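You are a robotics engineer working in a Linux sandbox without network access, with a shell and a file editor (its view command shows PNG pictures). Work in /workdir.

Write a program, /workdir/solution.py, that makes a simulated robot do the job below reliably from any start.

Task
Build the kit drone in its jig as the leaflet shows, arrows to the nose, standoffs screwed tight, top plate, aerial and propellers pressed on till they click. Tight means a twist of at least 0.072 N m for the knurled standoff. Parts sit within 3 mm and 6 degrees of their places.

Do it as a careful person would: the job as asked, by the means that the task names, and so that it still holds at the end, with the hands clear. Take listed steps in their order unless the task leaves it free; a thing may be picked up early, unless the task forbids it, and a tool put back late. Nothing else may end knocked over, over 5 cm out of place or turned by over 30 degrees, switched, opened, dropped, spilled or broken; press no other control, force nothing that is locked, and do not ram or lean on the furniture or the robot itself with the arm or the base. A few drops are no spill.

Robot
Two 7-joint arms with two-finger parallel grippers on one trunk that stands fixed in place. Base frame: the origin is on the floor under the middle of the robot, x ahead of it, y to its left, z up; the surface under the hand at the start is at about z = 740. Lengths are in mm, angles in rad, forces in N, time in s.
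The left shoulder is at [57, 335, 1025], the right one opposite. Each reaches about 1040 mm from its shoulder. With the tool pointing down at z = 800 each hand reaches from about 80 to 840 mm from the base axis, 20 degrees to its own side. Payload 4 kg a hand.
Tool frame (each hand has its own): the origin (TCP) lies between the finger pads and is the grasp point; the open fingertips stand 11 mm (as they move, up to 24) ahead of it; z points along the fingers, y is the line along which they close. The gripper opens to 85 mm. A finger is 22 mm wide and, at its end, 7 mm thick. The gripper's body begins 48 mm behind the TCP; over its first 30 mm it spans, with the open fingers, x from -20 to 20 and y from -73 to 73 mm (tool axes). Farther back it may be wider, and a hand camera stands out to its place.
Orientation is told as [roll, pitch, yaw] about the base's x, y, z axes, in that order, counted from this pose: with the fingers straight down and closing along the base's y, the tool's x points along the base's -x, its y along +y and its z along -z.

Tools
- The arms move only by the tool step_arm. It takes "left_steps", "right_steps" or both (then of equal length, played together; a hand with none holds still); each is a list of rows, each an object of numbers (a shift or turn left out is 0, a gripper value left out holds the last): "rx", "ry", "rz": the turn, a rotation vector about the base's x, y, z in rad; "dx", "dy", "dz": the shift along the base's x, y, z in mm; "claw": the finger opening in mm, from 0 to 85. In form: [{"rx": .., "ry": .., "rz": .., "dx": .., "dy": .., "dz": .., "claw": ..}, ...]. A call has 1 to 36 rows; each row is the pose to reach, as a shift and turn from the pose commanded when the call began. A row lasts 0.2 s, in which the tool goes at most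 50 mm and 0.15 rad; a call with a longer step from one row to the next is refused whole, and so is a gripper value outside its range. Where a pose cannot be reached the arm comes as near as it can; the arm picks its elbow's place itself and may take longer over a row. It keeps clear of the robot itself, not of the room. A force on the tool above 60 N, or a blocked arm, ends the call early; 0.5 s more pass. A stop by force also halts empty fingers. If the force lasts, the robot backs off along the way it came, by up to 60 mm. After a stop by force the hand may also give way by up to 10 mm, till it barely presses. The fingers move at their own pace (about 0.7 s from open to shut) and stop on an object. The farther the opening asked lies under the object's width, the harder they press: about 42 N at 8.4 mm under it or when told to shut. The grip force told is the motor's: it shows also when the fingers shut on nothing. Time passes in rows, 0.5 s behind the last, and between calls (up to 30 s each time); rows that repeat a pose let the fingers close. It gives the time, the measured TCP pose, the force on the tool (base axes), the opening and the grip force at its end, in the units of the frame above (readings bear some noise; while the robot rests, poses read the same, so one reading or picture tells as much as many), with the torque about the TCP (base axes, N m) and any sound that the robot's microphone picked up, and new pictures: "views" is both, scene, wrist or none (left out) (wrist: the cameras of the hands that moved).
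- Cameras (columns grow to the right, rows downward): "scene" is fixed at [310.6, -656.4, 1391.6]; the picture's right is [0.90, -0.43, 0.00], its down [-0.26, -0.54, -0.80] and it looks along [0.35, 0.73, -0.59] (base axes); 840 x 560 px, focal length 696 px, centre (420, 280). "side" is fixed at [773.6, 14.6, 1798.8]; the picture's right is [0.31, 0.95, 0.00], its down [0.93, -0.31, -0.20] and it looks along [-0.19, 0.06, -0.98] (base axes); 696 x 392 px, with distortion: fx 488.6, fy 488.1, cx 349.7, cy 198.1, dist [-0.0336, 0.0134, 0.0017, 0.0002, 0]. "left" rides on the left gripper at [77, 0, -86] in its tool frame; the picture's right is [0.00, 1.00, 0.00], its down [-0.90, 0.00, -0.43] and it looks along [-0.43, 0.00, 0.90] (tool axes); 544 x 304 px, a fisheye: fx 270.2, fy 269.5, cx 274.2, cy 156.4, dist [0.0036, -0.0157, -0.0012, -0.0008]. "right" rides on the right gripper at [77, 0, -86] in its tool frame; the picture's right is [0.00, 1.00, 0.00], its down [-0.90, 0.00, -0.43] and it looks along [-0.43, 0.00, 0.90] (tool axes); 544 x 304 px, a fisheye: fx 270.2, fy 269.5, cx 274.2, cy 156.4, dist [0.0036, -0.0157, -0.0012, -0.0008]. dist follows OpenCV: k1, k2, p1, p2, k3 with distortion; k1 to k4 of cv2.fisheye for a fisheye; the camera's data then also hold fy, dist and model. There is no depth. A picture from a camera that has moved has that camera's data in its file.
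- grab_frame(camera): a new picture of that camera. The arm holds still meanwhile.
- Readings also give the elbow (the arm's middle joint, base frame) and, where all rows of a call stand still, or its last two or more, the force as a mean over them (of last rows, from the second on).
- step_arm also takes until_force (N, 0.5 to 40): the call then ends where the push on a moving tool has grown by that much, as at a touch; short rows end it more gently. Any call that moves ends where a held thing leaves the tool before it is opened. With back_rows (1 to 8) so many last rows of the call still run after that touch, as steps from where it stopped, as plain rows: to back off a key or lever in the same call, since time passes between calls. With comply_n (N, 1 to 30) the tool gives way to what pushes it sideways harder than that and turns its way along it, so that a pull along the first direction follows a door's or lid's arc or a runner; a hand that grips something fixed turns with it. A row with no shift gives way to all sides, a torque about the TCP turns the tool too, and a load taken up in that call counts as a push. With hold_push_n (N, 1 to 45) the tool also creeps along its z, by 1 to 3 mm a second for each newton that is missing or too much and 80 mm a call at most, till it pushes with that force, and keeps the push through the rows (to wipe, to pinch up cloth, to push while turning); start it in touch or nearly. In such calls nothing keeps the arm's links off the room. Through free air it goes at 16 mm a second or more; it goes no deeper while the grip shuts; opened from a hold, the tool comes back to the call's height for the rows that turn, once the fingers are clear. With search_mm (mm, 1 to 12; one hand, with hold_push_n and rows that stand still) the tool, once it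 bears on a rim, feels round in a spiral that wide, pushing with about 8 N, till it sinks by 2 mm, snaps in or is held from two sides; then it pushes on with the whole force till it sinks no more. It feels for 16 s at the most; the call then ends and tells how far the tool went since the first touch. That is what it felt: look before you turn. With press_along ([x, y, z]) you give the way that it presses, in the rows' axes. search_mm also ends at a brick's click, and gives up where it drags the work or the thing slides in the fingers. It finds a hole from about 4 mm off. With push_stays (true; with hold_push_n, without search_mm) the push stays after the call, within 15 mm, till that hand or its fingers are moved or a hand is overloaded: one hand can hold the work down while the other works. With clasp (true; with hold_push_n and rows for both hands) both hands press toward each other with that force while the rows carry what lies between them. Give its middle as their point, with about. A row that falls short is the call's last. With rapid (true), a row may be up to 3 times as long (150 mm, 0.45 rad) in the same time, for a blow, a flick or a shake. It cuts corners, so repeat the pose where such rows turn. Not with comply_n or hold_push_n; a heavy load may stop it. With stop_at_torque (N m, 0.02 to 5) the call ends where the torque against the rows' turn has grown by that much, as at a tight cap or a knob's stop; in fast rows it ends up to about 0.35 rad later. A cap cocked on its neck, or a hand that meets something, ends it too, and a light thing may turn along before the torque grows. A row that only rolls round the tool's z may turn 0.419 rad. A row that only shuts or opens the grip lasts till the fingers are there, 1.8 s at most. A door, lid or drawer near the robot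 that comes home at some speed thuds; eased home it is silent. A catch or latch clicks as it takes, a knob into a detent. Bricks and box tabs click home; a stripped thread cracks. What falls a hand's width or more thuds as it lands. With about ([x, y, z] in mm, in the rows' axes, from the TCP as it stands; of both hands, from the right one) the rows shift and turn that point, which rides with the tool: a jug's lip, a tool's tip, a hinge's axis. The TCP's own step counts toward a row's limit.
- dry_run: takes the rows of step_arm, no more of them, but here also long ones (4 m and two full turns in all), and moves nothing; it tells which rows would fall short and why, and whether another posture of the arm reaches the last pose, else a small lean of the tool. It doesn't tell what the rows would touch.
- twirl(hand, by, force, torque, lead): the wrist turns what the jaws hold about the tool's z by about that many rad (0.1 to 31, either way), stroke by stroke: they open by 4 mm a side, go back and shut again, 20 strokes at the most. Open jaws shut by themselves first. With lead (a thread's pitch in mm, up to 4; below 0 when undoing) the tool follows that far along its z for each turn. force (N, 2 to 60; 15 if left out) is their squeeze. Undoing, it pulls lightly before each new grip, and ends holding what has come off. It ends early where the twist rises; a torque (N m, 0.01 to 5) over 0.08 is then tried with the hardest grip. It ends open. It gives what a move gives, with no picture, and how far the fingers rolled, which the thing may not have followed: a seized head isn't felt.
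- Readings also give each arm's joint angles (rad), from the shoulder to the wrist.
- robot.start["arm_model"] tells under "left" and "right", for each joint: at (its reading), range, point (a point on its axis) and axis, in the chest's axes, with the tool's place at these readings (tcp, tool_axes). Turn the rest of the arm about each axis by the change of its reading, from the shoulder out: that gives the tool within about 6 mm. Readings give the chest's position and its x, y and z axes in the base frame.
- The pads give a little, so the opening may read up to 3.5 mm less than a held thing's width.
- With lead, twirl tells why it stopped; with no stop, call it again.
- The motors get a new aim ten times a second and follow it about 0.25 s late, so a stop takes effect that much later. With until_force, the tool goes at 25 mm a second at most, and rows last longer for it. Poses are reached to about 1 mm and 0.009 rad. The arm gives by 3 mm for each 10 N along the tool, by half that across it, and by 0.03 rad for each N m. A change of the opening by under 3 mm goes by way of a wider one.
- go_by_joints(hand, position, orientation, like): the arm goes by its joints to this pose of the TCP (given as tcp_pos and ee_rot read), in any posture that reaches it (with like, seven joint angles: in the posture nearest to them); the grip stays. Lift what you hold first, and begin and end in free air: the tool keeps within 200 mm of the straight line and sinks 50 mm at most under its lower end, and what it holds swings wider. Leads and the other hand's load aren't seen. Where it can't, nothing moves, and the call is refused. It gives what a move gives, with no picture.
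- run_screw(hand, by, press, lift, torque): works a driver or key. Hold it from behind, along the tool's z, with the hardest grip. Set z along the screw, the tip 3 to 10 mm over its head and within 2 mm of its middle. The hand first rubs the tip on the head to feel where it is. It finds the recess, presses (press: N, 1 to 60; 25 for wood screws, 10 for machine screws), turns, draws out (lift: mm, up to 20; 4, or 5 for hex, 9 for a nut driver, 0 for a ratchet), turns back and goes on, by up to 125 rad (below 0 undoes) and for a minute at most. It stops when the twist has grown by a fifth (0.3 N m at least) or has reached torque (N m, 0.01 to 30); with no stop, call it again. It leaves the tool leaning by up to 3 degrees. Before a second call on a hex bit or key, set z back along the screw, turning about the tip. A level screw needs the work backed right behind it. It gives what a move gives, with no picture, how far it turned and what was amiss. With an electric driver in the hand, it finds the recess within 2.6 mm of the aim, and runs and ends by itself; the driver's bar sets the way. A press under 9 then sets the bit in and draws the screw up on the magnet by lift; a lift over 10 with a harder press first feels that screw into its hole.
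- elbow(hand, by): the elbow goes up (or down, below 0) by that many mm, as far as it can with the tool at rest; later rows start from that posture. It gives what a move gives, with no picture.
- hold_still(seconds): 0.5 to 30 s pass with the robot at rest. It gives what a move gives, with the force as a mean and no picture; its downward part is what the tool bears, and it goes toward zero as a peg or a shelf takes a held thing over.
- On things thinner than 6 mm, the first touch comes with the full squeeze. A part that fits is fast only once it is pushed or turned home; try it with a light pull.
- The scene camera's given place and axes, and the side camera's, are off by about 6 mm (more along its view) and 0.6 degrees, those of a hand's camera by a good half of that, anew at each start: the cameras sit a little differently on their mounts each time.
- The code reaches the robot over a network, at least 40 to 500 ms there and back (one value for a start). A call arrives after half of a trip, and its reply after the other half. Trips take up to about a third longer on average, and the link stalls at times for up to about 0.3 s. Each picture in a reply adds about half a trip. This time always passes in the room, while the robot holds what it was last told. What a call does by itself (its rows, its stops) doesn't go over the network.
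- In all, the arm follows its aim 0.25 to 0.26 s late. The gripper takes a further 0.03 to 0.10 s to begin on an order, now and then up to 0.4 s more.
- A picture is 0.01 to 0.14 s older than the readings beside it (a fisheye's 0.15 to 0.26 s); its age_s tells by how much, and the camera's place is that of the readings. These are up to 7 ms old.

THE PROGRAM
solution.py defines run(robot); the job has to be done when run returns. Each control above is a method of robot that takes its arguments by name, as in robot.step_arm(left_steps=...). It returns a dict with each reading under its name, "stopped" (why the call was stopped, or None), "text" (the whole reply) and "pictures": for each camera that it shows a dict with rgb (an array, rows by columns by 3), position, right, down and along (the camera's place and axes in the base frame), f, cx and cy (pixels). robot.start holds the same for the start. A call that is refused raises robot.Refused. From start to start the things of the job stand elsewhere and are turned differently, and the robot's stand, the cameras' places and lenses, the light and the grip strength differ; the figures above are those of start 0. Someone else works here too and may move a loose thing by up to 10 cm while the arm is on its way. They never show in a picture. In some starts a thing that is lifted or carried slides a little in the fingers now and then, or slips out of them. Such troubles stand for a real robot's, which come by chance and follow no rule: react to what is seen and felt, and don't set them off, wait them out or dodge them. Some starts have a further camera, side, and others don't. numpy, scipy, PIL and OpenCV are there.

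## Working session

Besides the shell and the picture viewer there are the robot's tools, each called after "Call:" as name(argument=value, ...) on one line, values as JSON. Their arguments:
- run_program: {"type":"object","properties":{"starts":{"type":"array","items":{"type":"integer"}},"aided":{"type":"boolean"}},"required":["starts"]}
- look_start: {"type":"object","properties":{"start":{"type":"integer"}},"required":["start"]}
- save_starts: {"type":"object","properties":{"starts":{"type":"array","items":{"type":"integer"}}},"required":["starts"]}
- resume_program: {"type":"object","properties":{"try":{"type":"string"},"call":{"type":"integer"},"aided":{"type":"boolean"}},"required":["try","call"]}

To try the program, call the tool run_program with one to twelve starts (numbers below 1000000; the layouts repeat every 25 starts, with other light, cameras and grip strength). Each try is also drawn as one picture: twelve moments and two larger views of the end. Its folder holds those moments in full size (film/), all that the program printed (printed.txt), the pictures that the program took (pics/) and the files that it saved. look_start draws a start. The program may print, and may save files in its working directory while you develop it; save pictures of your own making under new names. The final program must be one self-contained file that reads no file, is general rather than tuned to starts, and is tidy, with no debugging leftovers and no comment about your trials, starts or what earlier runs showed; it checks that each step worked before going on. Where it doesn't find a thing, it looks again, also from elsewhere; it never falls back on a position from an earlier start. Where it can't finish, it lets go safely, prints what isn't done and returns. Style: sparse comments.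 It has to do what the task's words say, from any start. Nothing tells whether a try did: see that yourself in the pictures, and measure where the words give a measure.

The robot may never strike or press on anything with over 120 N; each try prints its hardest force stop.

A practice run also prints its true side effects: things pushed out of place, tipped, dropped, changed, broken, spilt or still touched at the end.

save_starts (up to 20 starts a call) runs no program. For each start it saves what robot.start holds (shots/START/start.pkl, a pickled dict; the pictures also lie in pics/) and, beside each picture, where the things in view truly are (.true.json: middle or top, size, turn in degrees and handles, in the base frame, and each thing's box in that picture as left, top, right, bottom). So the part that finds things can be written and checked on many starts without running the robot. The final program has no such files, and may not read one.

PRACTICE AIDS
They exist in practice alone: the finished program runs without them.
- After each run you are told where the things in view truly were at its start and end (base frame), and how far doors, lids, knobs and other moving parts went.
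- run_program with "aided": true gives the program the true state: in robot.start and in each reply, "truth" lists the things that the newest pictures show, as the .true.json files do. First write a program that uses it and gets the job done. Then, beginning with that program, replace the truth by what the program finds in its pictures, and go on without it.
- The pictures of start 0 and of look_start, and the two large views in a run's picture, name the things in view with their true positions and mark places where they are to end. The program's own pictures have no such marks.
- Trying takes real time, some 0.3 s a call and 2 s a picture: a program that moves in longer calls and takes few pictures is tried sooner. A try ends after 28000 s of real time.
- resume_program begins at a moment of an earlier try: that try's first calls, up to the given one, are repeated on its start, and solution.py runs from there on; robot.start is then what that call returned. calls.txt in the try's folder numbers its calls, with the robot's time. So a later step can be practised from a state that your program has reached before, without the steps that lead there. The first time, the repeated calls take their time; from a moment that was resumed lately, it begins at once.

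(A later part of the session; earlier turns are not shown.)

```bash
cd /workdir && cat src/h_build.py
```

```text
# ---------------------------------------------------------------- taking hold

PITCHES = (0, 0.15, -0.15, 0.3, -0.3, 0.45, -0.45, 0.62, -0.62, 0.785, -0.785)


class Grip:
    """A hold on a part: where the tool takes it, its pose in the tool frame, its width, and the room it needs."""

    def __init__(self, part, take, held, width, span, cost):
        self.part, self.take, self.held, self.width, self.span, self.view = part, take, held, width, span, None
        hidden = ramp(-held[0, 3], 10, 60)
        again = sum(ramp(norm(offset(held, old) / [20, 20, 20, 1, 1, 1]), 0.6, 0) for old in part.tried)
        self.cost = cost + hidden + 0.7 * again

    def tool(self, T):
        return T @ inverse(self.held)


def pinches(part, sites):
    """The grips on a part as it lies. A blade turns flat between the pads and rolls its propeller with it."""
    shape = part.kind.shape
    floor = apply(part.pose, shape.corners)[:, 2].min() + 1.2
    for (middle, axis, width, bite), sign, pitch in itertools.product(sites, (1, -1), PITCHES):
        T, span = part.pose, width
        y, at = sign * T[:3, :3] @ axis, apply(T, middle)
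        if not width:
            across = unit(np.cross(T[:3, 0], Z))
            across *= np.sign(across @ y)
            T, y, span = pose(at, turn(swing(y, across))) @ pose(-at) @ T, across, round(3 + 13 * abs(y[2]))
        if abs(y[2]) > 0.62:
            continue
        z = unit(y * y[2] - Z)
        R = np.column_stack([np.cross(y, z), y, z]) @ turn(Y * pitch)
        for corner in (7, 0) if abs(pitch) > 0.7 else (7,):
            tip = at + R @ (corner * np.clip(R[2, 0] / 0.6, -1, 1), 0, bite)
            lowest, wanted = tip[2] - 11.2 * abs(R[2, 0]), at[2] + bite * z[2]
            allowed = max(wanted, floor + (width / 2 + 11) * abs(y[2]))
            take = pose(tip + z / z[2] * (allowed - lowest) - R[:, 2] * fingertip(width), R)
            free = gap(hand_boxes(span + 2, span + 7), take, apply(part.pose, shape.cloud)) > -2 * (not width)
            if free and (allowed < at[2] or not width):
                cost = 1.2 * abs(pitch) + 2 * abs(y[2]) + (bite < 2)
                yield Grip(part, take, inverse(take) @ T, width, span, cost)


def scoops(part):
    """Rough grips from straight above, for a part that lies anyhow."""
    cloud = apply(part.pose, part.kind.shape.cloud)
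    for yaw, along in itertools.product(np.arange(24) * np.pi / 12, (0, 9, -9, 20, -20)):
        T = aim(part.middle, yaw) @ pose(X * along)
        local = apply(inverse(T), cloud)
        local = local[abs(local[:, 0]) < 11.2]
        if len(local) < 20:
            continue
        low, high = local[:, 1].min(), local[:, 1].max()
        one, two = (local[abs(local[:, 1] - side) < 1.2][:, ::2] for side in (low, high))
        width, skew = high - low, norm(one[:, None] - two).min() / (high - low)
        for bite in (7, 4, 2) if width < 70 else ():
            take = T @ pose((0, (low + high) / 2, max(one[:, 1].min(), two[:, 1].min()) + bite - fingertip(width)))
            if gap(hand_boxes(width + 2, width + 7), take, cloud) > 0:
                yield Grip(part, take, inverse(take) @ part.pose, width, width, 2 + 4 * skew + 3 / bite + abs(along) / 20)


def laid(grip, righting=True):
    """The pose in which a held part is left on the origin: as it lay, or righted as far as the hand can lean."""
    shape, lean = grip.part.kind.shape, swing(-Z, grip.held[:3, 2] if righting else grip.take[2, :3])
    lean -= unit(lean + 1e-3 * Y) * grip.part.kind.slant * righting
    for most in (1.15, 1, 0.79) if norm(lean) > 2 else (0.79,):
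        tool = pose(rot=DOWN @ turn(-unit(lean) * min(norm(lean), most)))
        T = tool @ grip.held
        low = apply(T, shape.corners)[:, 2].min()
        hand_low = apply(tool, box_corners(hand_boxes(grip.width + 2, grip.width + 7)))[:, 2].min() - 1
        if low < hand_low + 5:
            break
    return pose(-np.r_[apply(T, shape.middle)[:2], min(low, hand_low)]) @ T


def layings(T, spots):
    return [flat(*spot, yaw) @ T for spot in spots for yaw in np.arange(12) * np.pi / 6]


class Room:
    """Judges tool poses by the arm's reach and by the room that the things about leave for the hand."""

    def __init__(self, bench, part):
        self.floor, self.cloud, self.rough, self.known = bench.floor, bench.cloud(part), bench.rough, {}
        self.tall = self.rough[self.rough[:, 2] > self.floor + 35]

    def judge(self, T, width):
        """The cost of opening the fingers here, and how wide to open them."""
        key = (width, *T.round(2).ravel())
            self.known[key] = np.inf, width + 7
            cloud = self.cloud[norm(self.cloud - T[:3, 3]) < 160]
            for extra, cost in ((14, 0), (10, 0.1), (7, 0.3), (4, 1)):
                boxes = hand_boxes(width + 2, width + extra)
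                if apply(T, box_corners(boxes))[:, 2].min() > self.floor + 0.4 and gap(boxes, T, cloud) > 0.3:
                    tight = 1.5 * ramp(gap(boxes, T, cloud - 3 * Z), 3, 0)
                    cost += tight + 0.5 * ramp(gap(boxes, T, self.rough), 3, -4) + crowding(boxes, T, self.tall, 10)
                    self.known[key] = min(self.known[key], (cost, width + extra))
                    if not tight:
                        break

    def cost(self, hand, T, width):
        strain = max(hand.strain(T), hand.strain(raised(T, 30))) + 3 * ramp(T[1, 3] * hand.side, -180, -330)
        return strain + self.judge(T, width)[0] if strain < np.inf else strain


def plan(bench, grips, goals_for, most=np.inf):
    """The easiest hand, grip and goal, given the goals that each grip allows; None if all cost too much."""
    grips = list(grips)
    if not grips:
        return None
    room, best = Room(bench, grips[0].part), None
    starts = [(grip.cost + room.cost(hand, grip.take, grip.span) + 0.1 * hand.parked, hand, grip)
              for hand in bench.hands for grip in grips]
    for cost, hand, grip in sorted(starts, key=lambda start: start[0]):
        roll = hand.posture(grip.take).roll
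        cost += 0.03 * abs(roll - hand.roll)
        for goal in goals_for(grip) if cost < most else ():
            T = grip.tool(goal)
            total = cost + 0.03 * abs(hand.posture(T).roll - roll)
            if total < most:
                total += room.cost(hand, T, grip.width)
                if total < most:
                    most, best = total, (hand, grip, goal)
    if best:  # DEV
        note("plan", grip.part.kind.name, best[0].name, f"{most:.2f} {best[1].cost:.2f} w={best[1].width}")  # DEV
    return best


# ---------------------------------------------------------------- building

TRIES, TORQUES = 24, (0.11, 0.1, 0.09, 0.085, 0.081)
PECKS = [(0, 0), (0, 0)] + [(r * np.cos(a), r * np.sin(a)) for r in (1.3, 2.4) for a in np.arange(4) * 2.4 + r]


class Seat:
    """A part's place on the drone, with heights above it: the part meets its guides at rim, is in them below
    engaged, and is let go at drop where the fingers can't follow it all the way."""

    def __init__(self, kind, place, rim, engaged, force, base=None, drop=0, clamps=None):
        self.kind, self.place, self.rim, self.engaged, self.force = kind, place, rim, engaged, force
        self.base, self.drop, self.clamps, self.part = base, drop, clamps, None
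        self.clicks = kind in (TOP, AERIAL, *PROPELLERS.values())

    def goals(self, jig):
        return [jig @ self.place @ flat(0, 0, 0, yaw) for yaw in np.arange(0, 6.2, self.kind.spin or np.pi / 8)]

    def miss(self, jig, T):
        """How far a pose is off this seat: sideways, upward and by angle."""
        miss = min((offset(goal, T) for goal in self.goals(jig)), key=lambda miss: norm(miss[3:]))
        return norm(miss[:2]), miss[2], norm(miss[3:] if self.kind.spin else miss[3:5])


def build_order():
    paint = {corner: BLUE if corner[0] == corner[1] else ORANGE for corner in CORNERS}
    plate = Seat(BOTTOM, pose(), 6, 1.5, 6)
    arms = {c: Seat(ARMS[paint[c]], arm_seat(*c), 15.7, 2, 12, plate) for c in CORNERS}
    return [plate, *arms.values(),
            *(Seat(POST, arm_seat(*c, PLATE + ARM), 10.7, 6.2, 6, plate, clamps=arms[c]) for c in CORNERS),
            Seat(BOARDS[GREEN], pose(Z * PLATE), 18.7, 4, 8, plate, drop=2.5),
            Seat(BOARDS[RED], pose(Z * (PLATE + BOARD)), 10.7, 2, 10, plate),
            Seat(CAMERA, pose((CRADLE_X, 0, PLATE)), 8.5, 2, 6, plate),
            Seat(TOP, pose(Z * (PLATE + ARM + STANDOFF + 0.5)), 6.5, 3, 8, plate),
            Seat(AERIAL, pose((SOCKET_X, 0, SOCKET - 10)), 10, 8.2, 4, plate),
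            *(Seat(PROPELLERS[paint[c]], arm_seat(*c) @ pose((ARM_LENGTH, 0, BELL)), 10.7, 6.5, 4, arms[c])
              for c in sorted(CORNERS, key=lambda c: paint[c] == BLUE))]


def assembly(seats):
    """The parts on some seats as one kind of part, which is held by the last one that is fast on the frame."""
    handle = [seat.kind for seat in seats if seat.kind in (BOTTOM, POST, TOP)][-1]
    return Kind("drone", [moved(seat.place, solid) for seat in seats for solid in seat.kind.shape.solids], YELLOW, [],
                [(apply(seat.place, at), *rest) for seat in seats if seat.kind is handle for at, *rest in handle.grips])


class Builder(Bench):
    def __init__(self, robot):
        super().__init__(robot)
        self.seats = build_order()

    def holding(self, hand):
        return abs(hand.opening - hand.load.width) < 4

    def reach_down(self, hand, T, part, deeper=0):
        if not hand.move(raised(T, -deeper), stride=5, until_force=4) and not hand.near(T, 2 + deeper / 2, 0.03):
            raise Setback(f"a finger met something beside the {part.kind.name}")

    def take(self, hand, grip):
        """Shuts the fingers on a part, after a last look that it is still there."""
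        part, shape, T = grip.part, grip.part.kind.shape, grip.take
        part.tried.append(grip.held)
        self.call_up(hand)
        self.travel(hand, raised(T, 50), Room(self, part).judge(T, grip.span)[1])
        seen, support = fit([hand.look()], shape, part.pose, RESTING, self.beside(part), (4, 2))
        note("hover", part.kind.name, f"{support:.2f}", offset(part.pose, seen) * DEG)  # DEV
        if support < 0.2 or norm(apply(seen, shape.middle) - part.middle) > 2.5:
            raise Setback(f"the {part.kind.name} has moved")
        part.misses += 1
        self.reach_down(hand, T, part, 1.5 * (part.misses > 1 and not part.upright))
        hand.grip(grip.width - 9)
        least = grip.width - 5.5
        if not part.upright and hand.opening < least:
            # A propped part gives way before it is pinched.
            hand.grip(0.6 * grip.width - 9)
            if gap(hand_boxes(hand.opening, grip.width), T, self.cloud(part)) > 1:
                least = 0.6 * grip.width - 4
        grip.held = nudged(pose(), offset(pose(), inverse(hand.tool) @ T) * [1, 0, 1, 0, 1, 0]) @ grip.held
        grip.view = hand.look()
        support = fit([grip.view], shape, grip.view.tool @ grip.held, LOOSE, reaches=(3, 2))[1]
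        note("taken", part.kind.name, f"{support:.2f} {grip.width:.1f} {hand.opening}", DEV['held'](part.kind.name, grip.held))  # DEV
        if not max(least, 0.4) < hand.opening < grip.width + 4.5 or (part.upright and grip.width and support < 0.2):
            raise Setback(f"the fingers did not close well on the {part.kind.name}")
        if abs(hand.opening - grip.width) > 2:
            grip.width = hand.opening
            hand.grip(grip.width - 9)
        hand.load = grip

    def pick(self, hand, grip):
        self.take(hand, grip)
        if not hand.move(raised(hand.order, 25), stride=5, until_force=15) or not self.holding(hand):
            raise Setback(f"the {grip.part.kind.name} did not come up")
        grip.part.misses = 0
        DEV['picked'](self, hand)  # DEV

    def check_hold(self, hand, view):
        """Makes sure that the part has not slid. The aerial can't be stood down, so its slide is allowed for."""
        grip, kind = hand.load, hand.load.part.kind
        if not self.holding(hand):
            raise Setback(f"the {kind.name} slipped out of the fingers")
        motion, alike = slide(grip.view, view, kind.shape, grip.held)
        note("hold", kind.name, f"{alike:.2f}", motion is not None and offset(grip.held, motion @ grip.held) * DEG, DEV['held'](kind.name, grip.held))  # DEV
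        if motion is not None and kind is AERIAL and alike > 0.45:
            grip.held, grip.view = motion @ grip.held, view
        elif motion is not None or alike < 0.3:
            raise Setback(f"the {kind.name} has slid in the fingers")

    def sight(self, hand, view, seat, goal):
        """The goal, shifted to where the view shows the part that bears the seat; those have some play."""
        if not seat.base:
            return goal
        base = seat.base.part
        others = self.beside(base) + [(seat.kind.shape, view.tool @ hand.load.held)]
        T, support = fit([view], base.kind.shape, base.pose, SEATED, others)
        if support > 0.35 and Edges(view, base.kind.shape, T, others, 2).weight.sum() > 0.9 * base.kind.shape.radius:
            base.pose = T
        miss = offset(self.jig @ seat.place, base.pose @ inverse(seat.base.place) @ seat.place)
        note("sight", f"{support:.2f}", miss * DEG)  # DEV
        return nudged(goal, miss * [1, 1, 0, 0, 0, base.kind is BOTTOM])

    def let_go(self, hand):
        grip = hand.load
        if hand.force[2] > 2:
            hand.play([raised(hand.order, 0.6 * hand.force[2])])
        grip.part.pose, hand.load = hand.tool @ grip.held, None
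        hand.grip(Room(self, grip.part).judge(raised(hand.tool, 1), grip.width)[1])
        for _ in range(3 * (abs(hand.tool[2, 1]) > 0.3)):
            hand.move(hand.order @ pose(Z * -5))
            hand.grip(hand.opening + 9)
        hand.move(hand.order @ pose(Z * -35), stride=9)

    def put_down(self, hand, goal):
        T = hand.load.tool(goal)
        self.travel(hand, raised(T, 20))
        hand.move(raised(T, -1), stride=2.5, until_force=3)
        self.let_go(hand)

    def lay_aside(self, hand):
        """Puts what the hand holds on a free spot, upright if it can."""
        grip = hand.load
        grip.part.pose, room = hand.tool @ grip.held, Room(self, grip.part)
        self.put_down(hand, min(layings(laid(grip), self.free_spots(grip.part)), key=lambda T: room.cost(
            hand, grip.tool(T), grip.width) + 0.1 * abs(hand.posture(grip.tool(T)).roll - hand.roll)))
        grip.part.tried.clear()

    def fetch(self, part):
        """Brings a part that is awkward to take onto a free spot: the right way up or, after a miss, as it lies."""
        grips, righting = [*pinches(part, part.kind.fetches), *scoops(part)], part.misses % 3 == 0
        spots, middle, slant = self.free_spots(part), part.kind.shape.middle, part.kind.slant
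        for grip in grips:
            T = laid(grip)
            tilt, fall = norm(swing(T[:3, 2], Z)) - slant, apply(T, middle)[2] - middle[2] * np.cos(slant)
            grip.cost += 4 * abs(tilt) + abs(fall) / 8 if righting else 5 * (not grip.width)
        way = plan(self, grips, lambda grip: layings(laid(grip, righting), spots))
        if way is None:
            part.misses += 1
            raise Setback(f"there is no way to take the {part.kind.name}")
        hand, grip, goal = way
        self.shaken |= norm(part.middle - self.jig[:3, 3]) < 150
        self.pick(hand, grip)
        self.put_down(hand, goal)
        part.tried.clear()

    def insert(self, hand, seat, goal):
        """Lowers the held part into its guides, feeling for them if it lands on their rim."""
        grip = hand.load
        self.travel(hand, raised(grip.tool(goal), seat.rim + 12))
        for shift in PECKS:
            view = hand.look()
            self.check_hold(hand, view)
            T = pose((*shift, 0)) @ grip.tool(self.sight(hand, view, seat, goal))
            hand.move(raised(T, seat.rim + 3), stride=4, until_force=seat.force)
            if self.holding(hand):
                hand.move(raised(T, -3), stride=1.2, until_force=seat.force)
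            note("peck", seat.kind.name, np.array(shift), offset(T, hand.tool)[:3], hand.force, self.link.state.get("heard"))  # DEV
            if offset(T, hand.tool)[2] < seat.engaged and self.holding(hand):
                return
            hand.move(raised(T, seat.rim + 8), stride=8)
        raise Setback(f"the {seat.kind.name} did not go in")

    def press(self, hand, clicks):
        """Pushes straight down in small steps until more clicks have been heard, then takes the push off."""
        start = hand.tool
        spot = start[:2, 3]
        for _ in range(14):
            force = hand.force
            if force[2] > 21 or self.link.clicks > clicks:
                break
            shift = (spot - hand.tool[:2, 3] + 0.3 * force[:2] * (norm(force[:2]) > 1.5)
                     - 0.6 * unit(spot - hand.shoulder[:2]) * (force[2] > 2))
            hand.play([pose((*shift, -3)) @ hand.order])
        hand.move(raised(start, hand.tool[2, 3] - start[2, 3]), stride=5)

    def screw(self, part, point):
        """Spins a standoff down its stud in long strokes, then tightens it as far as the grip allows. Tells whether
        one of the torques was reached."""
        T = aim(point + Z * (15 + fingertip(12)), 0)
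        hand = min(self.hands, key=lambda h: h.strain(h.rolled(T, np.pi)) + 0.3 * h.parked)
        T = hand.rolled(T, 2 * np.pi - 0.5)
        self.call_up(hand)
        self.travel(hand, raised(T, 30), 22)
        self.reach_down(hand, T, part)

        def stroke(way):
            return [hand.order @ flat(0, 0, 0, way * 0.405 * k) for k in range(14)]

        for _ in range(10):
            if not hand.play(stroke(1), 8.5, stop_at_torque=0.04):
                break
            hand.play(stroke(-1) + [T], 19)
        note("strokes", _)  # DEV
        for torque in TORQUES:
            reply = self.link.call("twirl", hand=hand.name, by=1.5, force=60, torque=torque, lead=0.8)
            note("screw", torque, reply["stopped"], reply.get("fingers rolled"))  # DEV
            hand.rebase()
            if "torque asked" in reply["text"]:
                break
            hand.move(aim(T[:3, 3], lean_and_yaw(hand.order)[1]))
        hand.move(raised(hand.order, 35), stride=12)
        return "torque asked" in reply["text"]

    def inspect(self, part, seat):
        """Measures a placed part, and tells whether it sits where it should."""
        goal = min(seat.goals(self.jig), key=lambda goal: norm(offset(goal, part.pose)[3:]))
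        point = apply(goal, part.kind.shape.middle)
        views = self.look_twice(self.nearest_hand(point), point)
        score, part.pose = Search(part.kind, views, self.things(part), self.table).measure(goal, views)
        note("inspect", part.kind.name, f"{score:.2f}", offset(goal, part.pose) * DEG)  # DEV
        aside, above, angle = seat.miss(self.jig, part.pose)
        return score > (0.36 if part.kind is CAMERA else LIKELY) and aside < 3 and abs(above) < 2 and angle < 0.09

    def straighten(self, seat):
        """Eases an arm back if its standoff has dragged it round on its pins."""
        arm, plate, motor, goal = seat.part, seat.base.part, X * ARM_LENGTH, self.jig @ seat.place
        for _ in range(3):
            views = self.look_twice(self.nearest_hand(arm.middle), apply(goal, motor / 5), 100)
            for part in (plate, arm):
                part.pose = fit(views, part.kind.shape, part.pose, SEATED, self.beside(part))[0]
            swung = apply(inverse(plate.pose @ seat.place) @ arm.pose, motor)[1]
            note("swung", f"{swung:.2f}")  # DEV
            way = abs(swung) > 1.8 and plan(self, pinches(arm, [(motor + Z * 12, Y, 25.2, 6)]), lambda _: [goal])
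            if not way:
                return
            hand, grip, _ = way
            self.take(hand, grip)
            step = goal @ flat(0, 0, 0, -0.012 * np.sign(swung)) @ inverse(goal)
            for _ in range(12):
                if apply(inverse(goal) @ hand.tool @ grip.held, motor)[1] * swung < 0 or norm(hand.force) > 13:
                    break
                hand.play([step @ hand.order])
            hand.play([hand.tool])
            self.let_go(hand)

    def reseat(self, drone):
        """Looks whether the drone sits in its jig. If it has been lifted onto the jig's walls, puts it back."""
        views = self.look_twice(self.nearest_hand(drone.middle), drone.middle, 130)
        search = Search(drone.kind, views, self.things(drone), self.table)
        score, drone.pose = search.measure(self.jig, views)
        note("frame", f"{score:.2f}", offset(self.jig, drone.pose) * DEG)  # DEV
        for better, T in search.run(1, drone.middle) if score < SURE else ():
            note("frame found", f"{better:.2f}", offset(self.jig, T) * DEG)  # DEV
            if better > score + 0.05:
                score, drone.pose = better, T
        miss = offset(self.jig, drone.pose)
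        if score < LIKELY or (norm(miss[:3]) < 3 and norm(miss[3:]) < 0.04):
            return
        way = plan(self, pinches(drone, drone.kind.grips), lambda _: [self.jig])
        if way:
            hand, grip, _ = way
            self.take(hand, grip)
            T = grip.tool(self.jig)
            hand.move(raised(hand.order, 10), raised(T, 12), raised(T, -1), stride=2, until_force=7)
            self.let_go(hand)
        raise Setback("the drone was out of its jig")

    def check_drone(self):
        """Reseats what has been built so far, taking it for one part meanwhile."""
        parts, drone = self.parts, Part(assembly([seat for seat in self.seats if seat.part]), self.jig, True)
        self.parts = [drone] + [part for part in parts if not part.fitted]
        try:
            self.reseat(drone)
            self.shaken = False
        finally:
            self.parts = parts

    def attempt(self, seat):
        """One step toward filling a seat: a look round, a fetch, or the fitting itself."""
        kind, goals = seat.kind, [raised(goal, seat.drop) for goal in seat.goals(self.jig)]
        loose = [part for part in self.parts if part.kind is kind and not part.fitted]
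        if self.shaken and seat.base:
            self.check_drone()
        if self.stale or not loose:
            return self.look_round()
        part = min(loose, key=lambda p: norm(p.middle - goals[0][:3, 3]))
        way = plan(self, pinches(part, kind.grips), lambda _: goals, 3)
        hand = way[0] if way else self.nearest_hand(part.middle)
        self.locate(part, hand, way and hand.posture(way[1].take).roll)

        aside, above, angle = seat.miss(self.jig, part.pose)
        caught, clicks = aside < 4 and above < seat.engaged and part.upright, self.link.clicks
        if caught and seat.clicks and angle < 0.5:
            way = plan(self, pinches(part, kind.grips), lambda _: [part.pose])
            if not way:
                raise Setback(f"there is no way to press the {kind.name}")
            hand, grip, goal = way
            self.take(hand, grip)
        elif not (caught and kind is POST):
            ready = part.upright or (kind.slant and part.middle[2] < self.floor + 10)
            grips = [grip for grip in pinches(part, kind.grips) if ready and grip.held[2, 2] < -0.57]
            way = plan(self, grips, lambda _: goals, np.inf if kind.slant and part.upright else 2.5)
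            if not way:
                return self.fetch(part)
            hand, grip, goal = way
            self.pick(hand, grip)
            self.insert(hand, seat, raised(goal, -seat.drop))
        if seat.clicks:
            self.press(hand, clicks)
        if hand.load:
            self.let_go(hand)

        tight = kind is not POST or self.screw(part, (seat.base.part.pose @ seat.place)[:3, 3])
        if not (self.inspect(part, seat) and tight) and not (seat.clicks and self.link.clicks > clicks):
            raise Setback(f"the {kind.name} is not home")
        seat.part, part.fitted = part, True
        if seat.clamps:
            self.straighten(seat.clamps)

    def recover(self):
        """Leaves both hands empty and clear of the work."""
        for hand in self.hands * 3:
            with contextlib.suppress(Setback):
                if hand.load and hand.load.part.fitted:
                    self.let_go(hand)
                if hand.load and self.holding(hand) and "left the tool" not in str(self.link.state.get("stopped")):
                    self.lay_aside(hand)
        for hand in self.hands:
            if hand.load and self.holding(hand):
                hand.move(raised(hand.order, self.floor + 40 - hand.order[2, 3]), stride=5, until_force=3)
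            if hand.load:
                part = hand.load.part
                part.pose, hand.load = hand.tool @ hand.load.held, None
                part.pose[2, 3] = self.floor + 5
            if hand.tool[2, 3] < self.floor + 130:
                hand.grip(hand.opening + 12)
                if not hand.move(hand.order @ pose(Z * -40), stride=8):
                    hand.move(aim(hand.order[:3, 3] + Z * 30, lean_and_yaw(hand.order)[1]), until_force=5)

    def persist(self, step, done):
        """Repeats a step until it is done, looking round afresh after every third setback."""
        setbacks = 0
        for _ in range(TRIES):
            try:
                step()
            except Setback as setback:
                print(f"Setback: {setback}.")
                note("SETBACK", setback)  # DEV
                setbacks += 1
                self.stale, self.shaken = self.stale or setbacks % 3 == 0, True
                self.recover()
            if done():
                return True
        return False

    def build(self):
        """Fills the seats in their order. Gives what is left undone."""
        if self.persist(self.set_up, lambda: self.jig is not None):
            for seat in self.seats:
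                checkpoint(self, self.seats, seat)  # DEV
                if not self.persist(lambda: self.attempt(seat), lambda: seat.part):
                    break
        missing = [seat.kind.name for seat in self.seats if not seat.part]
        if missing:
            return "fitting the " + ", ".join(missing)
        self.shaken = True
        return None if self.persist(self.check_drone, lambda: not self.shaken) else "seating the drone in its jig"


def run(robot):
    builder = Builder(robot)
    undone = builder.build()
    for hand in builder.hands:
        builder.persist(lambda: builder.park(hand), lambda: hand.parked)
    print(f"Not done: {undone}." if undone else "The drone is built.")
```

```bash
cd /workdir && cat src/a_geom.py src/b_shape.py src/c_parts.py
```

```text
"""Builds the racing drone kit in its jig, finding every part with the hand cameras."""
import collections
import contextlib
import functools
import itertools

import cv2
import numpy as np
from scipy import ndimage
from scipy.spatial import ConvexHull
from scipy.spatial.transform import Rotation

X, Y, Z = np.eye(3)
HANDS = ("left", "right")
CORNERS = ((1, 1), (1, -1), (-1, 1), (-1, -1))


# ---------------------------------------------------------------- geometry

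def turn(vector):
    return cv2.Rodrigues(np.array(vector, float))[0]


def rotvec(matrix):
    return Rotation.from_matrix(matrix).as_rotvec()


def norm(v):
    return np.sqrt(np.einsum("...i,...i", v, v))


def unit(v):
    return v / (norm(v)[..., None] + 1e-20)


def ramp(v, low, high):
    return np.clip((v - low) / (high - low), 0, 1)


def pose(at=(0, 0, 0), rot=np.eye(3)):
    T = np.eye(4)
    T[:3, :3], T[:3, 3] = rot, at
    return T


def flat(x, y, z, yaw=0.0):
    return pose((x, y, z), turn(Z * yaw))


def inverse(T):
    return pose(-T[:3, 3] @ T[:3, :3], T[:3, :3].T)


def apply(T, points):
    return np.asarray(points, float) @ T[:3, :3].T + T[:3, 3]


def raised(T, dz):
    return pose(Z * dz) @ T


def heading(T):
    return np.arctan2(T[1, 0] - T[0, 1], T[0, 0] + T[1, 1])


def nudged(T, step):
    return pose(T[:3, 3] + step[:3], turn(step[3:]) @ T[:3, :3])


def offset(A, B):
    """The shift and turn that take pose A to pose B."""
    return np.r_[B[:3, 3] - A[:3, 3], rotvec(B[:3, :3] @ A[:3, :3].T)]


def swing(a, b):
    """The shortest turn from one unit vector to another, as a rotation vector."""
    return unit(np.cross(a, b) + 1e-9 * X) * np.arccos(np.clip(a @ b, -1, 1))


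# ---------------------------------------------------------------- solid models

(ANY, HOLE, CARBON, BLACK, STEEL, WHITE, GOLD, WOOD, MAT,
 YELLOW, BLUE, ORANGE, PURPLE, RED, GREEN, HAND) = range(16)


def lathe(paint, x, y, *rings, sides=20):
    """A convex solid of revolution from (radius, height) rings."""
    a = np.arange(sides) * 2 * np.pi / sides
    grow = 1 + (np.pi / sides) ** 2 / 4
    return np.array([(x + r * grow * np.cos(t), y + r * grow * np.sin(t), z)
                     for r, z in rings for t in a]), paint


def rod(paint, x, y, r, z0, z1, sides=20):
    return lathe(paint, x, y, (r, z0), (r, z1), sides=sides)


def pin(x, y, r, z0, z1):
    return lathe(STEEL, x, y, (r, z0), (r, z1 - 1.5 * r), (0.45 * r, z1), sides=12)


def slab(paint, outline, z0, z1):
    return np.array([(x, y, z) for z in (z0, z1) for x, y in outline], float), paint


def box(paint, x0, x1, y0, y1, z0, z1):
    return slab(paint, ((x0, y0), (x1, y0), (x1, y1), (x0, y1)), z0, z1)


def arrow(paint, tail, neck, tip, shaft, head, z):
    return [box(paint, tail, neck + 0.5, -shaft, shaft, z - 0.2, z),
            slab(paint, ((neck, -head), (tip, 0), (neck, head)), z - 0.2, z)]


def moved(T, solid):
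    return apply(T, solid[0]), solid[1]


class Shape:
    """A union of painted convex solids, with sample points on its edges and skin."""

    def __init__(self, solids, spacing=1.5):
        self.solids, self.corners = solids, np.concatenate([v for v, _ in solids])
        self.paints = np.array([paint for _, paint in solids])
        low, high = self.corners.min(0), self.corners.max(0)
        self.middle = (low + high) / 2
        self.radius = norm(self.corners - self.middle).max()
        rng = np.random.default_rng(0)
        planes, ends, faces, triangles, first = [], [], [], [], 0
        for v, _ in solids:
            hull = ConvexHull(v)
            planes.append(np.unique(hull.equations.round(6) + 0.0, axis=0))
            triangles.append(v[hull.simplices])
            normals = hull.equations[:, :3]
            for k in range(3):
                other = hull.neighbors[:, k]
                real = (other > np.arange(len(other))) & ((normals * normals[other]).sum(1) < 0.9999)
                ends.append(np.delete(hull.simplices, k, 1)[real] + first)
                faces.append(np.stack([normals, normals[other]], 1)[real])
            first += len(v)
        self.owner = np.repeat(np.arange(len(planes)), [len(p) for p in planes])
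        self.planes = np.concatenate(planes)

        ends, faces = np.concatenate(ends), np.concatenate(faces)
        span = self.corners[ends[:, 1]] - self.corners[ends[:, 0]]
        count = np.ceil(norm(span) / spacing).astype(int)
        which = np.repeat(np.arange(len(ends)), count)
        share = np.concatenate([(np.arange(n) + 0.5) / n for n in count])
        self.edge_at = self.corners[ends[which, 0]] + span[which] * share[:, None]
        self.edge_span = (span / count[:, None])[which]
        self.edge_faces = faces[which]
        self.crease = (faces[which, 0] * faces[which, 1]).sum(1) < 0.75
        self.ends, self.share = ends[which], share  # DEV

        t = np.concatenate(triangles)
        area = norm(np.cross(t[:, 1] - t[:, 0], t[:, 2] - t[:, 0])) / 2
        pick = rng.choice(len(t), int(area.sum() / (2 * spacing ** 2)), p=area / area.sum())
        self.skin = np.einsum("nk,nkj->nj", rng.dirichlet((1, 1, 1), len(pick)), t[pick])
        cloud = np.r_[self.corners, self.edge_at, self.skin]
        self.cloud = cloud[np.unique(np.floor(cloud / (2 * spacing)), axis=0, return_index=True)[1]]

    def cast(self, T, eye, rays):
        """Distance, paint and surface normal where each unit ray first meets the shape."""
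        depth, paint, normal = np.full(len(rays), np.inf), np.zeros(len(rays), int), np.zeros_like(rays)
        eye, rays = apply(inverse(T), eye), rays @ T[:3, :3]
        near = np.flatnonzero(norm(np.cross(rays, self.middle - eye)) < self.radius)
        height = self.planes[:, :3] @ eye + self.planes[:, 3]
        outside = np.isin(self.owner, self.owner[height > 0])
        front, back = np.flatnonzero(height > 0), np.flatnonzero((height <= 0) & outside)
        if not len(near) or not len(front):
            return depth, paint, normal
        scaled = (-self.planes[:, :3] / np.where(height == 0, -1e-9, height)[:, None]).astype(np.float32)
        beams = rays[near].T.astype(np.float32)
        solids, starts = np.unique(self.owner[front], return_index=True)
        closeness = scaled[front] @ beams
        enter = np.array([part.min(0) for part in np.split(closeness, starts[1:])])
        starts = np.unique(self.owner[back], return_index=True)[1]
        leave = np.array([part.max(0) for part in np.split(scaled[back] @ beams, starts[1:])])
        enter[enter <= leave] = 0
        best = enter.max(0)
        hit = best > 0
        face = front[(closeness[:, hit] == best[hit]).argmax(0)]
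        depth[near[hit]] = 1 / best[hit]
        paint[near[hit]] = self.paints[solids[enter[:, hit].argmax(0)]]
        normal[near[hit]] = self.planes[face, :3] @ T[:3, :3].T
        return depth, paint, normal

    @functools.lru_cache(None)
    def portrait(self, *toward):
        """Points, paints and weights of the shape seen from one side; a rim round it has negative weights."""
        side, pitch = turn(swing(Z, unit(np.array(toward, float)))), (self.radius + 5) / 28
        grid = np.c_[np.mgrid[-28:29, -28:29].reshape(2, -1).T * pitch, np.full(57 * 57, -220)]
        eye, rays = self.middle + 220 * side[:, 2], unit(grid) @ side.T
        depth, paint, _ = self.cast(pose(), eye, rays)
        gap, nearest = ndimage.distance_transform_edt(np.isinf(depth).reshape(57, 57), return_indices=True)
        gap, nearest = gap.ravel() * pitch, (nearest[0] * 57 + nearest[1]).ravel()
        points, paints, weights, rng = [], [], [], np.random.default_rng(0)
        for p in np.unique(paint[paint > HOLE]):
            share = np.sqrt((paint == p).sum()) * (2 if p >= YELLOW or p == WHITE else 1)
            rim = (paint[nearest] == p) & (gap > 1.2) & (gap < 3 + pitch)
            for mask, total in ((paint == p, share), (rim, -0.7 * share * min(rim.sum() / 15, 1))):
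                index = rng.permutation(np.flatnonzero(mask))[:70]
                points.append(eye + rays[index] * depth[nearest[index], None])
                paints += [p] * len(index)
                weights += [total / max(len(index), 1)] * len(index)
        weights = np.array(weights)
        return np.concatenate(points), np.array(paints), weights / weights.clip(0).sum()


def cast_all(things, eye, rays):
    """Like Shape.cast for several placed shapes; also tells which one each ray met."""
    casts = [shape.cast(T, eye, rays) for shape, T in things]
    which, each = np.argmin([c[0] for c in casts], 0), np.arange(len(rays))
    return [np.array([c[k] for c in casts])[which, each] for k in range(3)] + [which]


def fingertip(opening):
    """How far the fingertips stand ahead of the TCP."""
    return 24.5 - 57.15 + np.sqrt(57.15 ** 2 - (opening / 2 - 5.5) ** 2)


def finger_solids(opening):
    tip, w, solids = fingertip(opening), opening / 2, []
    for s in (1, -1):
        for half, section in (
                (11.2, ((w, tip), (w + 7.5, tip), (w + 7.5, tip - 38), (w, tip - 38))),
                (8, ((w + 7, tip - 3), (w + 12, tip - 20), (w + 16, tip - 40), (w + 7, tip - 40))),
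                (14, ((w + 1, tip - 38), (w + 30, tip - 42), (w + 33, tip - 54), (w + 1, tip - 54))),
                (20, ((w + 1, tip - 42), (w + 14, tip - 42), (25, -75), (3, -75))),
                (14, ((w + 18, tip - 46), (w + 32, tip - 50), (66 + w / 5, -66), (20, -75)))):
            solids.append((np.array([(x, s * y, z) for x in (half, -half) for y, z in section]), HAND))
    return solids


def wall(paint, x0, x1, y0, y1, z0, z1, bevel):
    """A box whose top edges are bevelled."""
    dx, dy = np.sign(x1 - x0) * bevel, np.sign(y1 - y0) * bevel
    return np.r_[box(paint, x0, x1, y0, y1, z0, z1 - 1.4 * bevel)[0],
                 box(paint, x0 + dx, x1 - dx, y0 + dy, y1 - dy, z0, z1)[0][4:]], paint


# ---------------------------------------------------------------- the kit (mm; x to the nose, z up)

STUD, ARM_ANGLE, ARM_LENGTH, BOARD_PIN = (34, 19), np.radians(55), 76, 15.25
JIG_HEIGHT, PLATE, ARM, STANDOFF, BOARD, BELL, SOCKET = 10, 3, 5, 25.5, 8, 22.6, 17
CRADLE_X, SOCKET_X = 56, -64


def arm_seat(a, b, z=PLATE):
    return flat(a * STUD[0], b * STUD[1], z, np.arctan2(b * np.sin(ARM_ANGLE), a * np.cos(ARM_ANGLE)))


def jig_solids():
    solids = [box(WOOD, -99.5, 99.5, -107.5, 107.5, -JIG_HEIGHT, 0), *arrow(RED, 81, 88.9, 96.9, 2.4, 6.7, 0.1),
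              wall(WOOD, 70.5, 77.1, -8, 8, 0, 6, 1.6), wall(WOOD, -76.4, -83, -7, 7, 0, 6, 1.6)]
    for s in (1, -1):
        solids += [wall(WOOD, x0, x1, s * y0, s * y1, 0, 6, 1.6)
                   for x0, x1, y0, y1 in ((-12, 12, 22.4, 30.1), (58, 69, 14.4, 21), (-74, -62, 10.4, 17))]
    for a, b in CORNERS:
        solids.append(rod(CARBON, *apply(arm_seat(a, b), X * ARM_LENGTH)[:2], 11, 0, 2.2, 32))
    return solids


def tray_solids():
    solids = [box(WOOD, -96.7, 96.7, -67.5, 67.5, -6, 0)]
    for x, y in zip((-79, -41, -3, 35), (-54, -18, 18, 54)):
        solids += [rod(WOOD, x, 0, 5.5, 0, 10), pin(x, 0, 2, 10, 15), pin(79, y, 1.5, 0, 6.5)]
    return solids


def bottom_solids():
    solids = [box(CARBON, -34, 34, -22, 22, 0, PLATE), box(CARBON, -76, -30, -10, 10, 0, PLATE),
              box(CARBON, 30, 69.8, -14, 14, 0, PLATE),
              wall(YELLOW, 42.4, 46.2, -13.5, 13.5, PLATE, 11.5, 1.2),
              wall(YELLOW, 65.8, 69.6, -13.5, 13.5, PLATE, 6.5, 1.2),
              rod(YELLOW, SOCKET_X, 0, 6.9, PLATE, SOCKET), rod(HOLE, SOCKET_X, 0, 2.8, PLATE, SOCKET + 0.05)]
    for s in (1, -1):
        solids += [box(HOLE, -9, 9, s * 2.5, s * 9.5, -0.05, PLATE + 0.05),
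                   wall(YELLOW, 46, 66, s * 9.8, s * 13.5, PLATE, 11.5, 1.2)]
    for a, b in CORNERS:
        root, peg = apply(arm_seat(a, b), [X * -6, X * 16])[:, :2]
        solids += [(np.r_[rod(CARBON, *root, 7.9, 0, PLATE)[0], rod(CARBON, *peg, 7.9, 0, PLATE)[0]], CARBON),
                   pin(a * STUD[0], b * STUD[1], 2.5, PLATE, 18.7), pin(*peg, 1.5, PLATE, 10.7),
                   pin(a * BOARD_PIN, b * BOARD_PIN, 1.5, PLATE, 21.7)]
    return solids


def arm_solids(paint):
    solids = [slab(CARBON, [(x, s * y) for s in (1, -1) for x, y in ((-6.9, 7.85), (24, 7.85), (40, 5.6))], 0, 4.8),
              box(CARBON, 39, 70, -5.6, 5.6, 0, 4.8), rod(CARBON, ARM_LENGTH, 0, 13.2, 0, 4.8, 28),
              rod(BLACK, ARM_LENGTH, 0, 12.7, 4.8, 8.8, 28), rod(paint, ARM_LENGTH, 0, 12.55, 8.8, BELL, 28),
              pin(ARM_LENGTH, 0, 2.4, 22, 33.2), box(paint, 38.5, 59.3, -5.9, 5.9, -0.05, 6.7),
              box(WHITE, 25.1, 30.8, -3.3, 3.3, 4.8, 7.4), box(BLACK, 30.8, 38.5, -2.6, 2.6, 4.8, 6.2),
              rod(HOLE, 0, 0, 2.9, -0.05, 4.85, 16), rod(HOLE, 16, 0, 2, -0.05, 4.85, 12)]
    return solids + [rod(HOLE, ARM_LENGTH + 8 * np.cos(a), 8 * np.sin(a), 2.95, 20, BELL + 0.05, 12)
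                     for a in np.arange(5) * 0.4 * np.pi]


def board_solids(paint):
    solids = [box(paint, -18.8, 18.8, -18.8, 18.8, 3, 5), box(WHITE, -18.4, -12.7, -5.9, 5.9, 5, 7.6),
              *arrow(WHITE, 0.5, 8, 15.5, 2.3, 6, 5.1)]
    for a, b in CORNERS:
        solids += [rod(STEEL, a * BOARD_PIN, b * BOARD_PIN, 3.45, 0, BOARD, 14),
                   rod(HOLE, a * BOARD_PIN, b * BOARD_PIN, 1.9, -0.05, BOARD + 0.05, 12)]
    if paint == GREEN:
        return solids + [box(BLACK, x - 2.3, x + 2.3, y - 2.35, y + 2.35, 2.4, 5.6 if y else 3)
                         for x in (-6, 0, 6) for y in (-11, 0, 11)]
    return solids + [box(BLACK, -10.6, -1.9, -4.55, 4.55, 5, 6), box(BLACK, -2, 2, -13, -9, 5, 6),
                     box(STEEL, -3.5, 3.5, 8.4, 14, 5, 7.2)]


def camera_solids():
    return [box(WHITE, -9.25, 9.25, -9.25, 9.25, 0, 18.7),
            moved(pose(Z * 10.85, turn(Y * np.pi / 2)), rod(BLACK, 0, 0, 6.2, 9, 17.5))]


def standoff_solids():
    return [rod(PURPLE, 0, 0, 5.92, 0, STANDOFF), pin(0, 0, 2.5, 24, 32.3), rod(HOLE, 0, 0, 2.8, -0.05, 5, 12)]


def top_solids():
    solids = [box(CARBON, -45.8, 61.5, -15, 15, 0.5, 2.8), box(CARBON, -25.5, 25.5, -13.7, 13.7, 2.8, 9),
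              *arrow(WHITE, -12, 0, 12, 3.6, 9.8, 9.1)]
    for a, b in CORNERS:
        solids += [rod(YELLOW, a * STUD[0], b * STUD[1], 6.9, 0, 6.6),
                   rod(HOLE, a * STUD[0], b * STUD[1], 3, -0.05, 6.65, 16)]
    return solids + [box(HOLE, 43, 56.7, s * 3.1, s * 9.9, 0.45, 2.85) for s in (1, -1)]


def aerial_solids():
    return [rod(GOLD, 0, 0, 2.5, 0, 10, 12), rod(RED, 0, 0, 4.9, 10, 25.7), rod(BLACK, 0, 0, 1.8, 25, 56, 12),
            lathe(RED, 0, 0, (7.8, 54.4), (7.8, 70.3), (6.5, 71.8))]


BLADE = ((6, 2.9, 6.8, -2.4, 4.4), (12, 5.4, 7.2, -5, 2.7), (18, 6.4, 7.8, -7.4, 1.8), (24, 7.2, 8, -6.7, 2),
         (34, 8.3, 7.7, -3.8, 2.8), (44, 8.7, 6.8, -1.3, 3.8), (51, 8, 6.3, -0.2, 4.3), (55, 5, 5.6, 0.1, 4.5),
         (57, 0.9, 5, 0.3, 4.8))


def propeller_solids(paint):
    side = 1 if paint == BLUE else -1
    ribs = [[(x, side * y0, z0 + d) for d in (-0.4, 0.4)] + [(x, side * y1, z1 + d) for d in (-0.2, 0.2)]
            for x, y0, z0, y1, z1 in BLADE]
    blades = [(np.array(a + b) * (s, s, 1), paint) for a, b in zip(ribs, ribs[1:]) for s in (1, -1)]
    return [rod(paint, 0, 0, 6.85, 0, 10), rod(HOLE, 0, 0, 2.7, -0.05, 10.05, 16)] + blades


def around(x, z, width, bite, count=8):
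    """Pinch sites all round an upright cylinder: middle, closing axis, width, and how far the tips go past."""
    return [((x, 0, z), turn(Z * a) @ Y, width, bite) for a in np.arange(count) * np.pi / count]


def propeller_sites(side):
    blades = [((s * x, s * side * y, 5.2), unit(np.array([0, -0.36 * s * side, 1])), 0, 5)
              for x, y in ((26, 0.7), (35, 2.3), (44, 3.7)) for s in (1, -1)]
    return blades + [((0, 0, z), Y, 13.7, 1.6) for z in (1.5, 8.5)]


class Kind:
    """A sort of part: its model, telltale paint, the sides it can lie on, where it can be pinched, the turn
    after which it looks the same, and the slant at which it is best left on the mat."""

    def __init__(self, name, solids, key, lying, grips, fetches=(), spin=2 * np.pi, slant=0):
        self.name, self.shape, self.key, self.spin, self.slant = name, Shape(solids), key, spin, slant
        self.rests = [turn(swing(unit(np.array(down, float)), -Z)) for down in (-Z, *lying)]
        self.grips, self.fetches = grips, [*grips, *fetches]


BOTTOM = Kind("bottom plate", bottom_solids(), YELLOW, [Z], around(SOCKET_X, 12, 14, 5),
              [((CRADLE_X, 0, 7.5), Y, 27.5, 4), ((0, 0, 2), Y, 44, 1.2)])
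TOP = Kind("top plate", top_solids(), YELLOW, [Z], [((0, 0, 6.5), X, 52, 3.3), ((0, 0, 6.5), Y, 28, 3.3)],
           [((0, 0, 2), Y, 30, 5)])
ARMS = {paint: Kind(f"{name} arm", arm_solids(paint), paint, [Y, -Y, (-0.3, 0.6, 0.8), (-0.3, -0.6, 0.8)],
                    [((49, 0, 4), Y, 12, 2.8)], [*around(ARM_LENGTH, 15, 25.2, 7), ((49, 0, 3.3), Z, 6.7, 5)])
        for paint, name in ((BLUE, "blue"), (ORANGE, "orange"))}
PROPELLERS = {paint: Kind(f"{name} propeller", propeller_solids(paint), paint, [Z, Y, (0, 1, 1), (0, 1, -1)],
                          [((0, 0, 6), Y, 13.7, 4.5)], propeller_sites(1 if paint == BLUE else -1), np.pi)
              for paint, name in ((BLUE, "blue"), (ORANGE, "orange"))}
BOARDS = {paint: Kind(name, board_solids(paint), paint, [Z, X, -X, Y, -Y], [((x, 0, 4), Y, 37.6, 2.8) for x in (8, -8)],
                      [*(((0, y, 4), X, 37.6, 2.8) for y in (8, -8, 0)),
                       *((14 * side + 4 * Z, Z, 4, 5) for side in (X, Y, -X, -Y))])
          for paint, name in ((GREEN, "motor board"), (RED, "flight controller"))}
AERIAL = Kind("aerial", aerial_solids(), RED, [(1, 0, -0.07)], around(0, 63, 15.6, 7), around(0, 18, 9.8, 4),
              spin=0, slant=1.5)
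POST = Kind("standoff", standoff_solids(), PURPLE, [X], around(0, 18, 12, 6), spin=0)
CAMERA = Kind("camera", camera_solids(), WHITE, [Y, -Y, Z, -X], [((0, 0, 14.5), Y, 19, 4.5)],
              [((0, 0, 9.4), Y, 19, 6), ((0, 0, 9.4), Z, 19, 6), ((4, 0, 12), X, 26.8, 6)])
KIT = {BOTTOM: 1, TOP: 1, **dict.fromkeys([*ARMS.values(), *PROPELLERS.values()], 2),
       AERIAL: 1, **dict.fromkeys(BOARDS.values(), 1), POST: 4, CAMERA: 1}
JIG, TRAY = Shape(jig_solids(), 3), Shape(tray_solids(), 2)
CUBE, LENS = (Shape([solid], 1) for solid in camera_solids())
```

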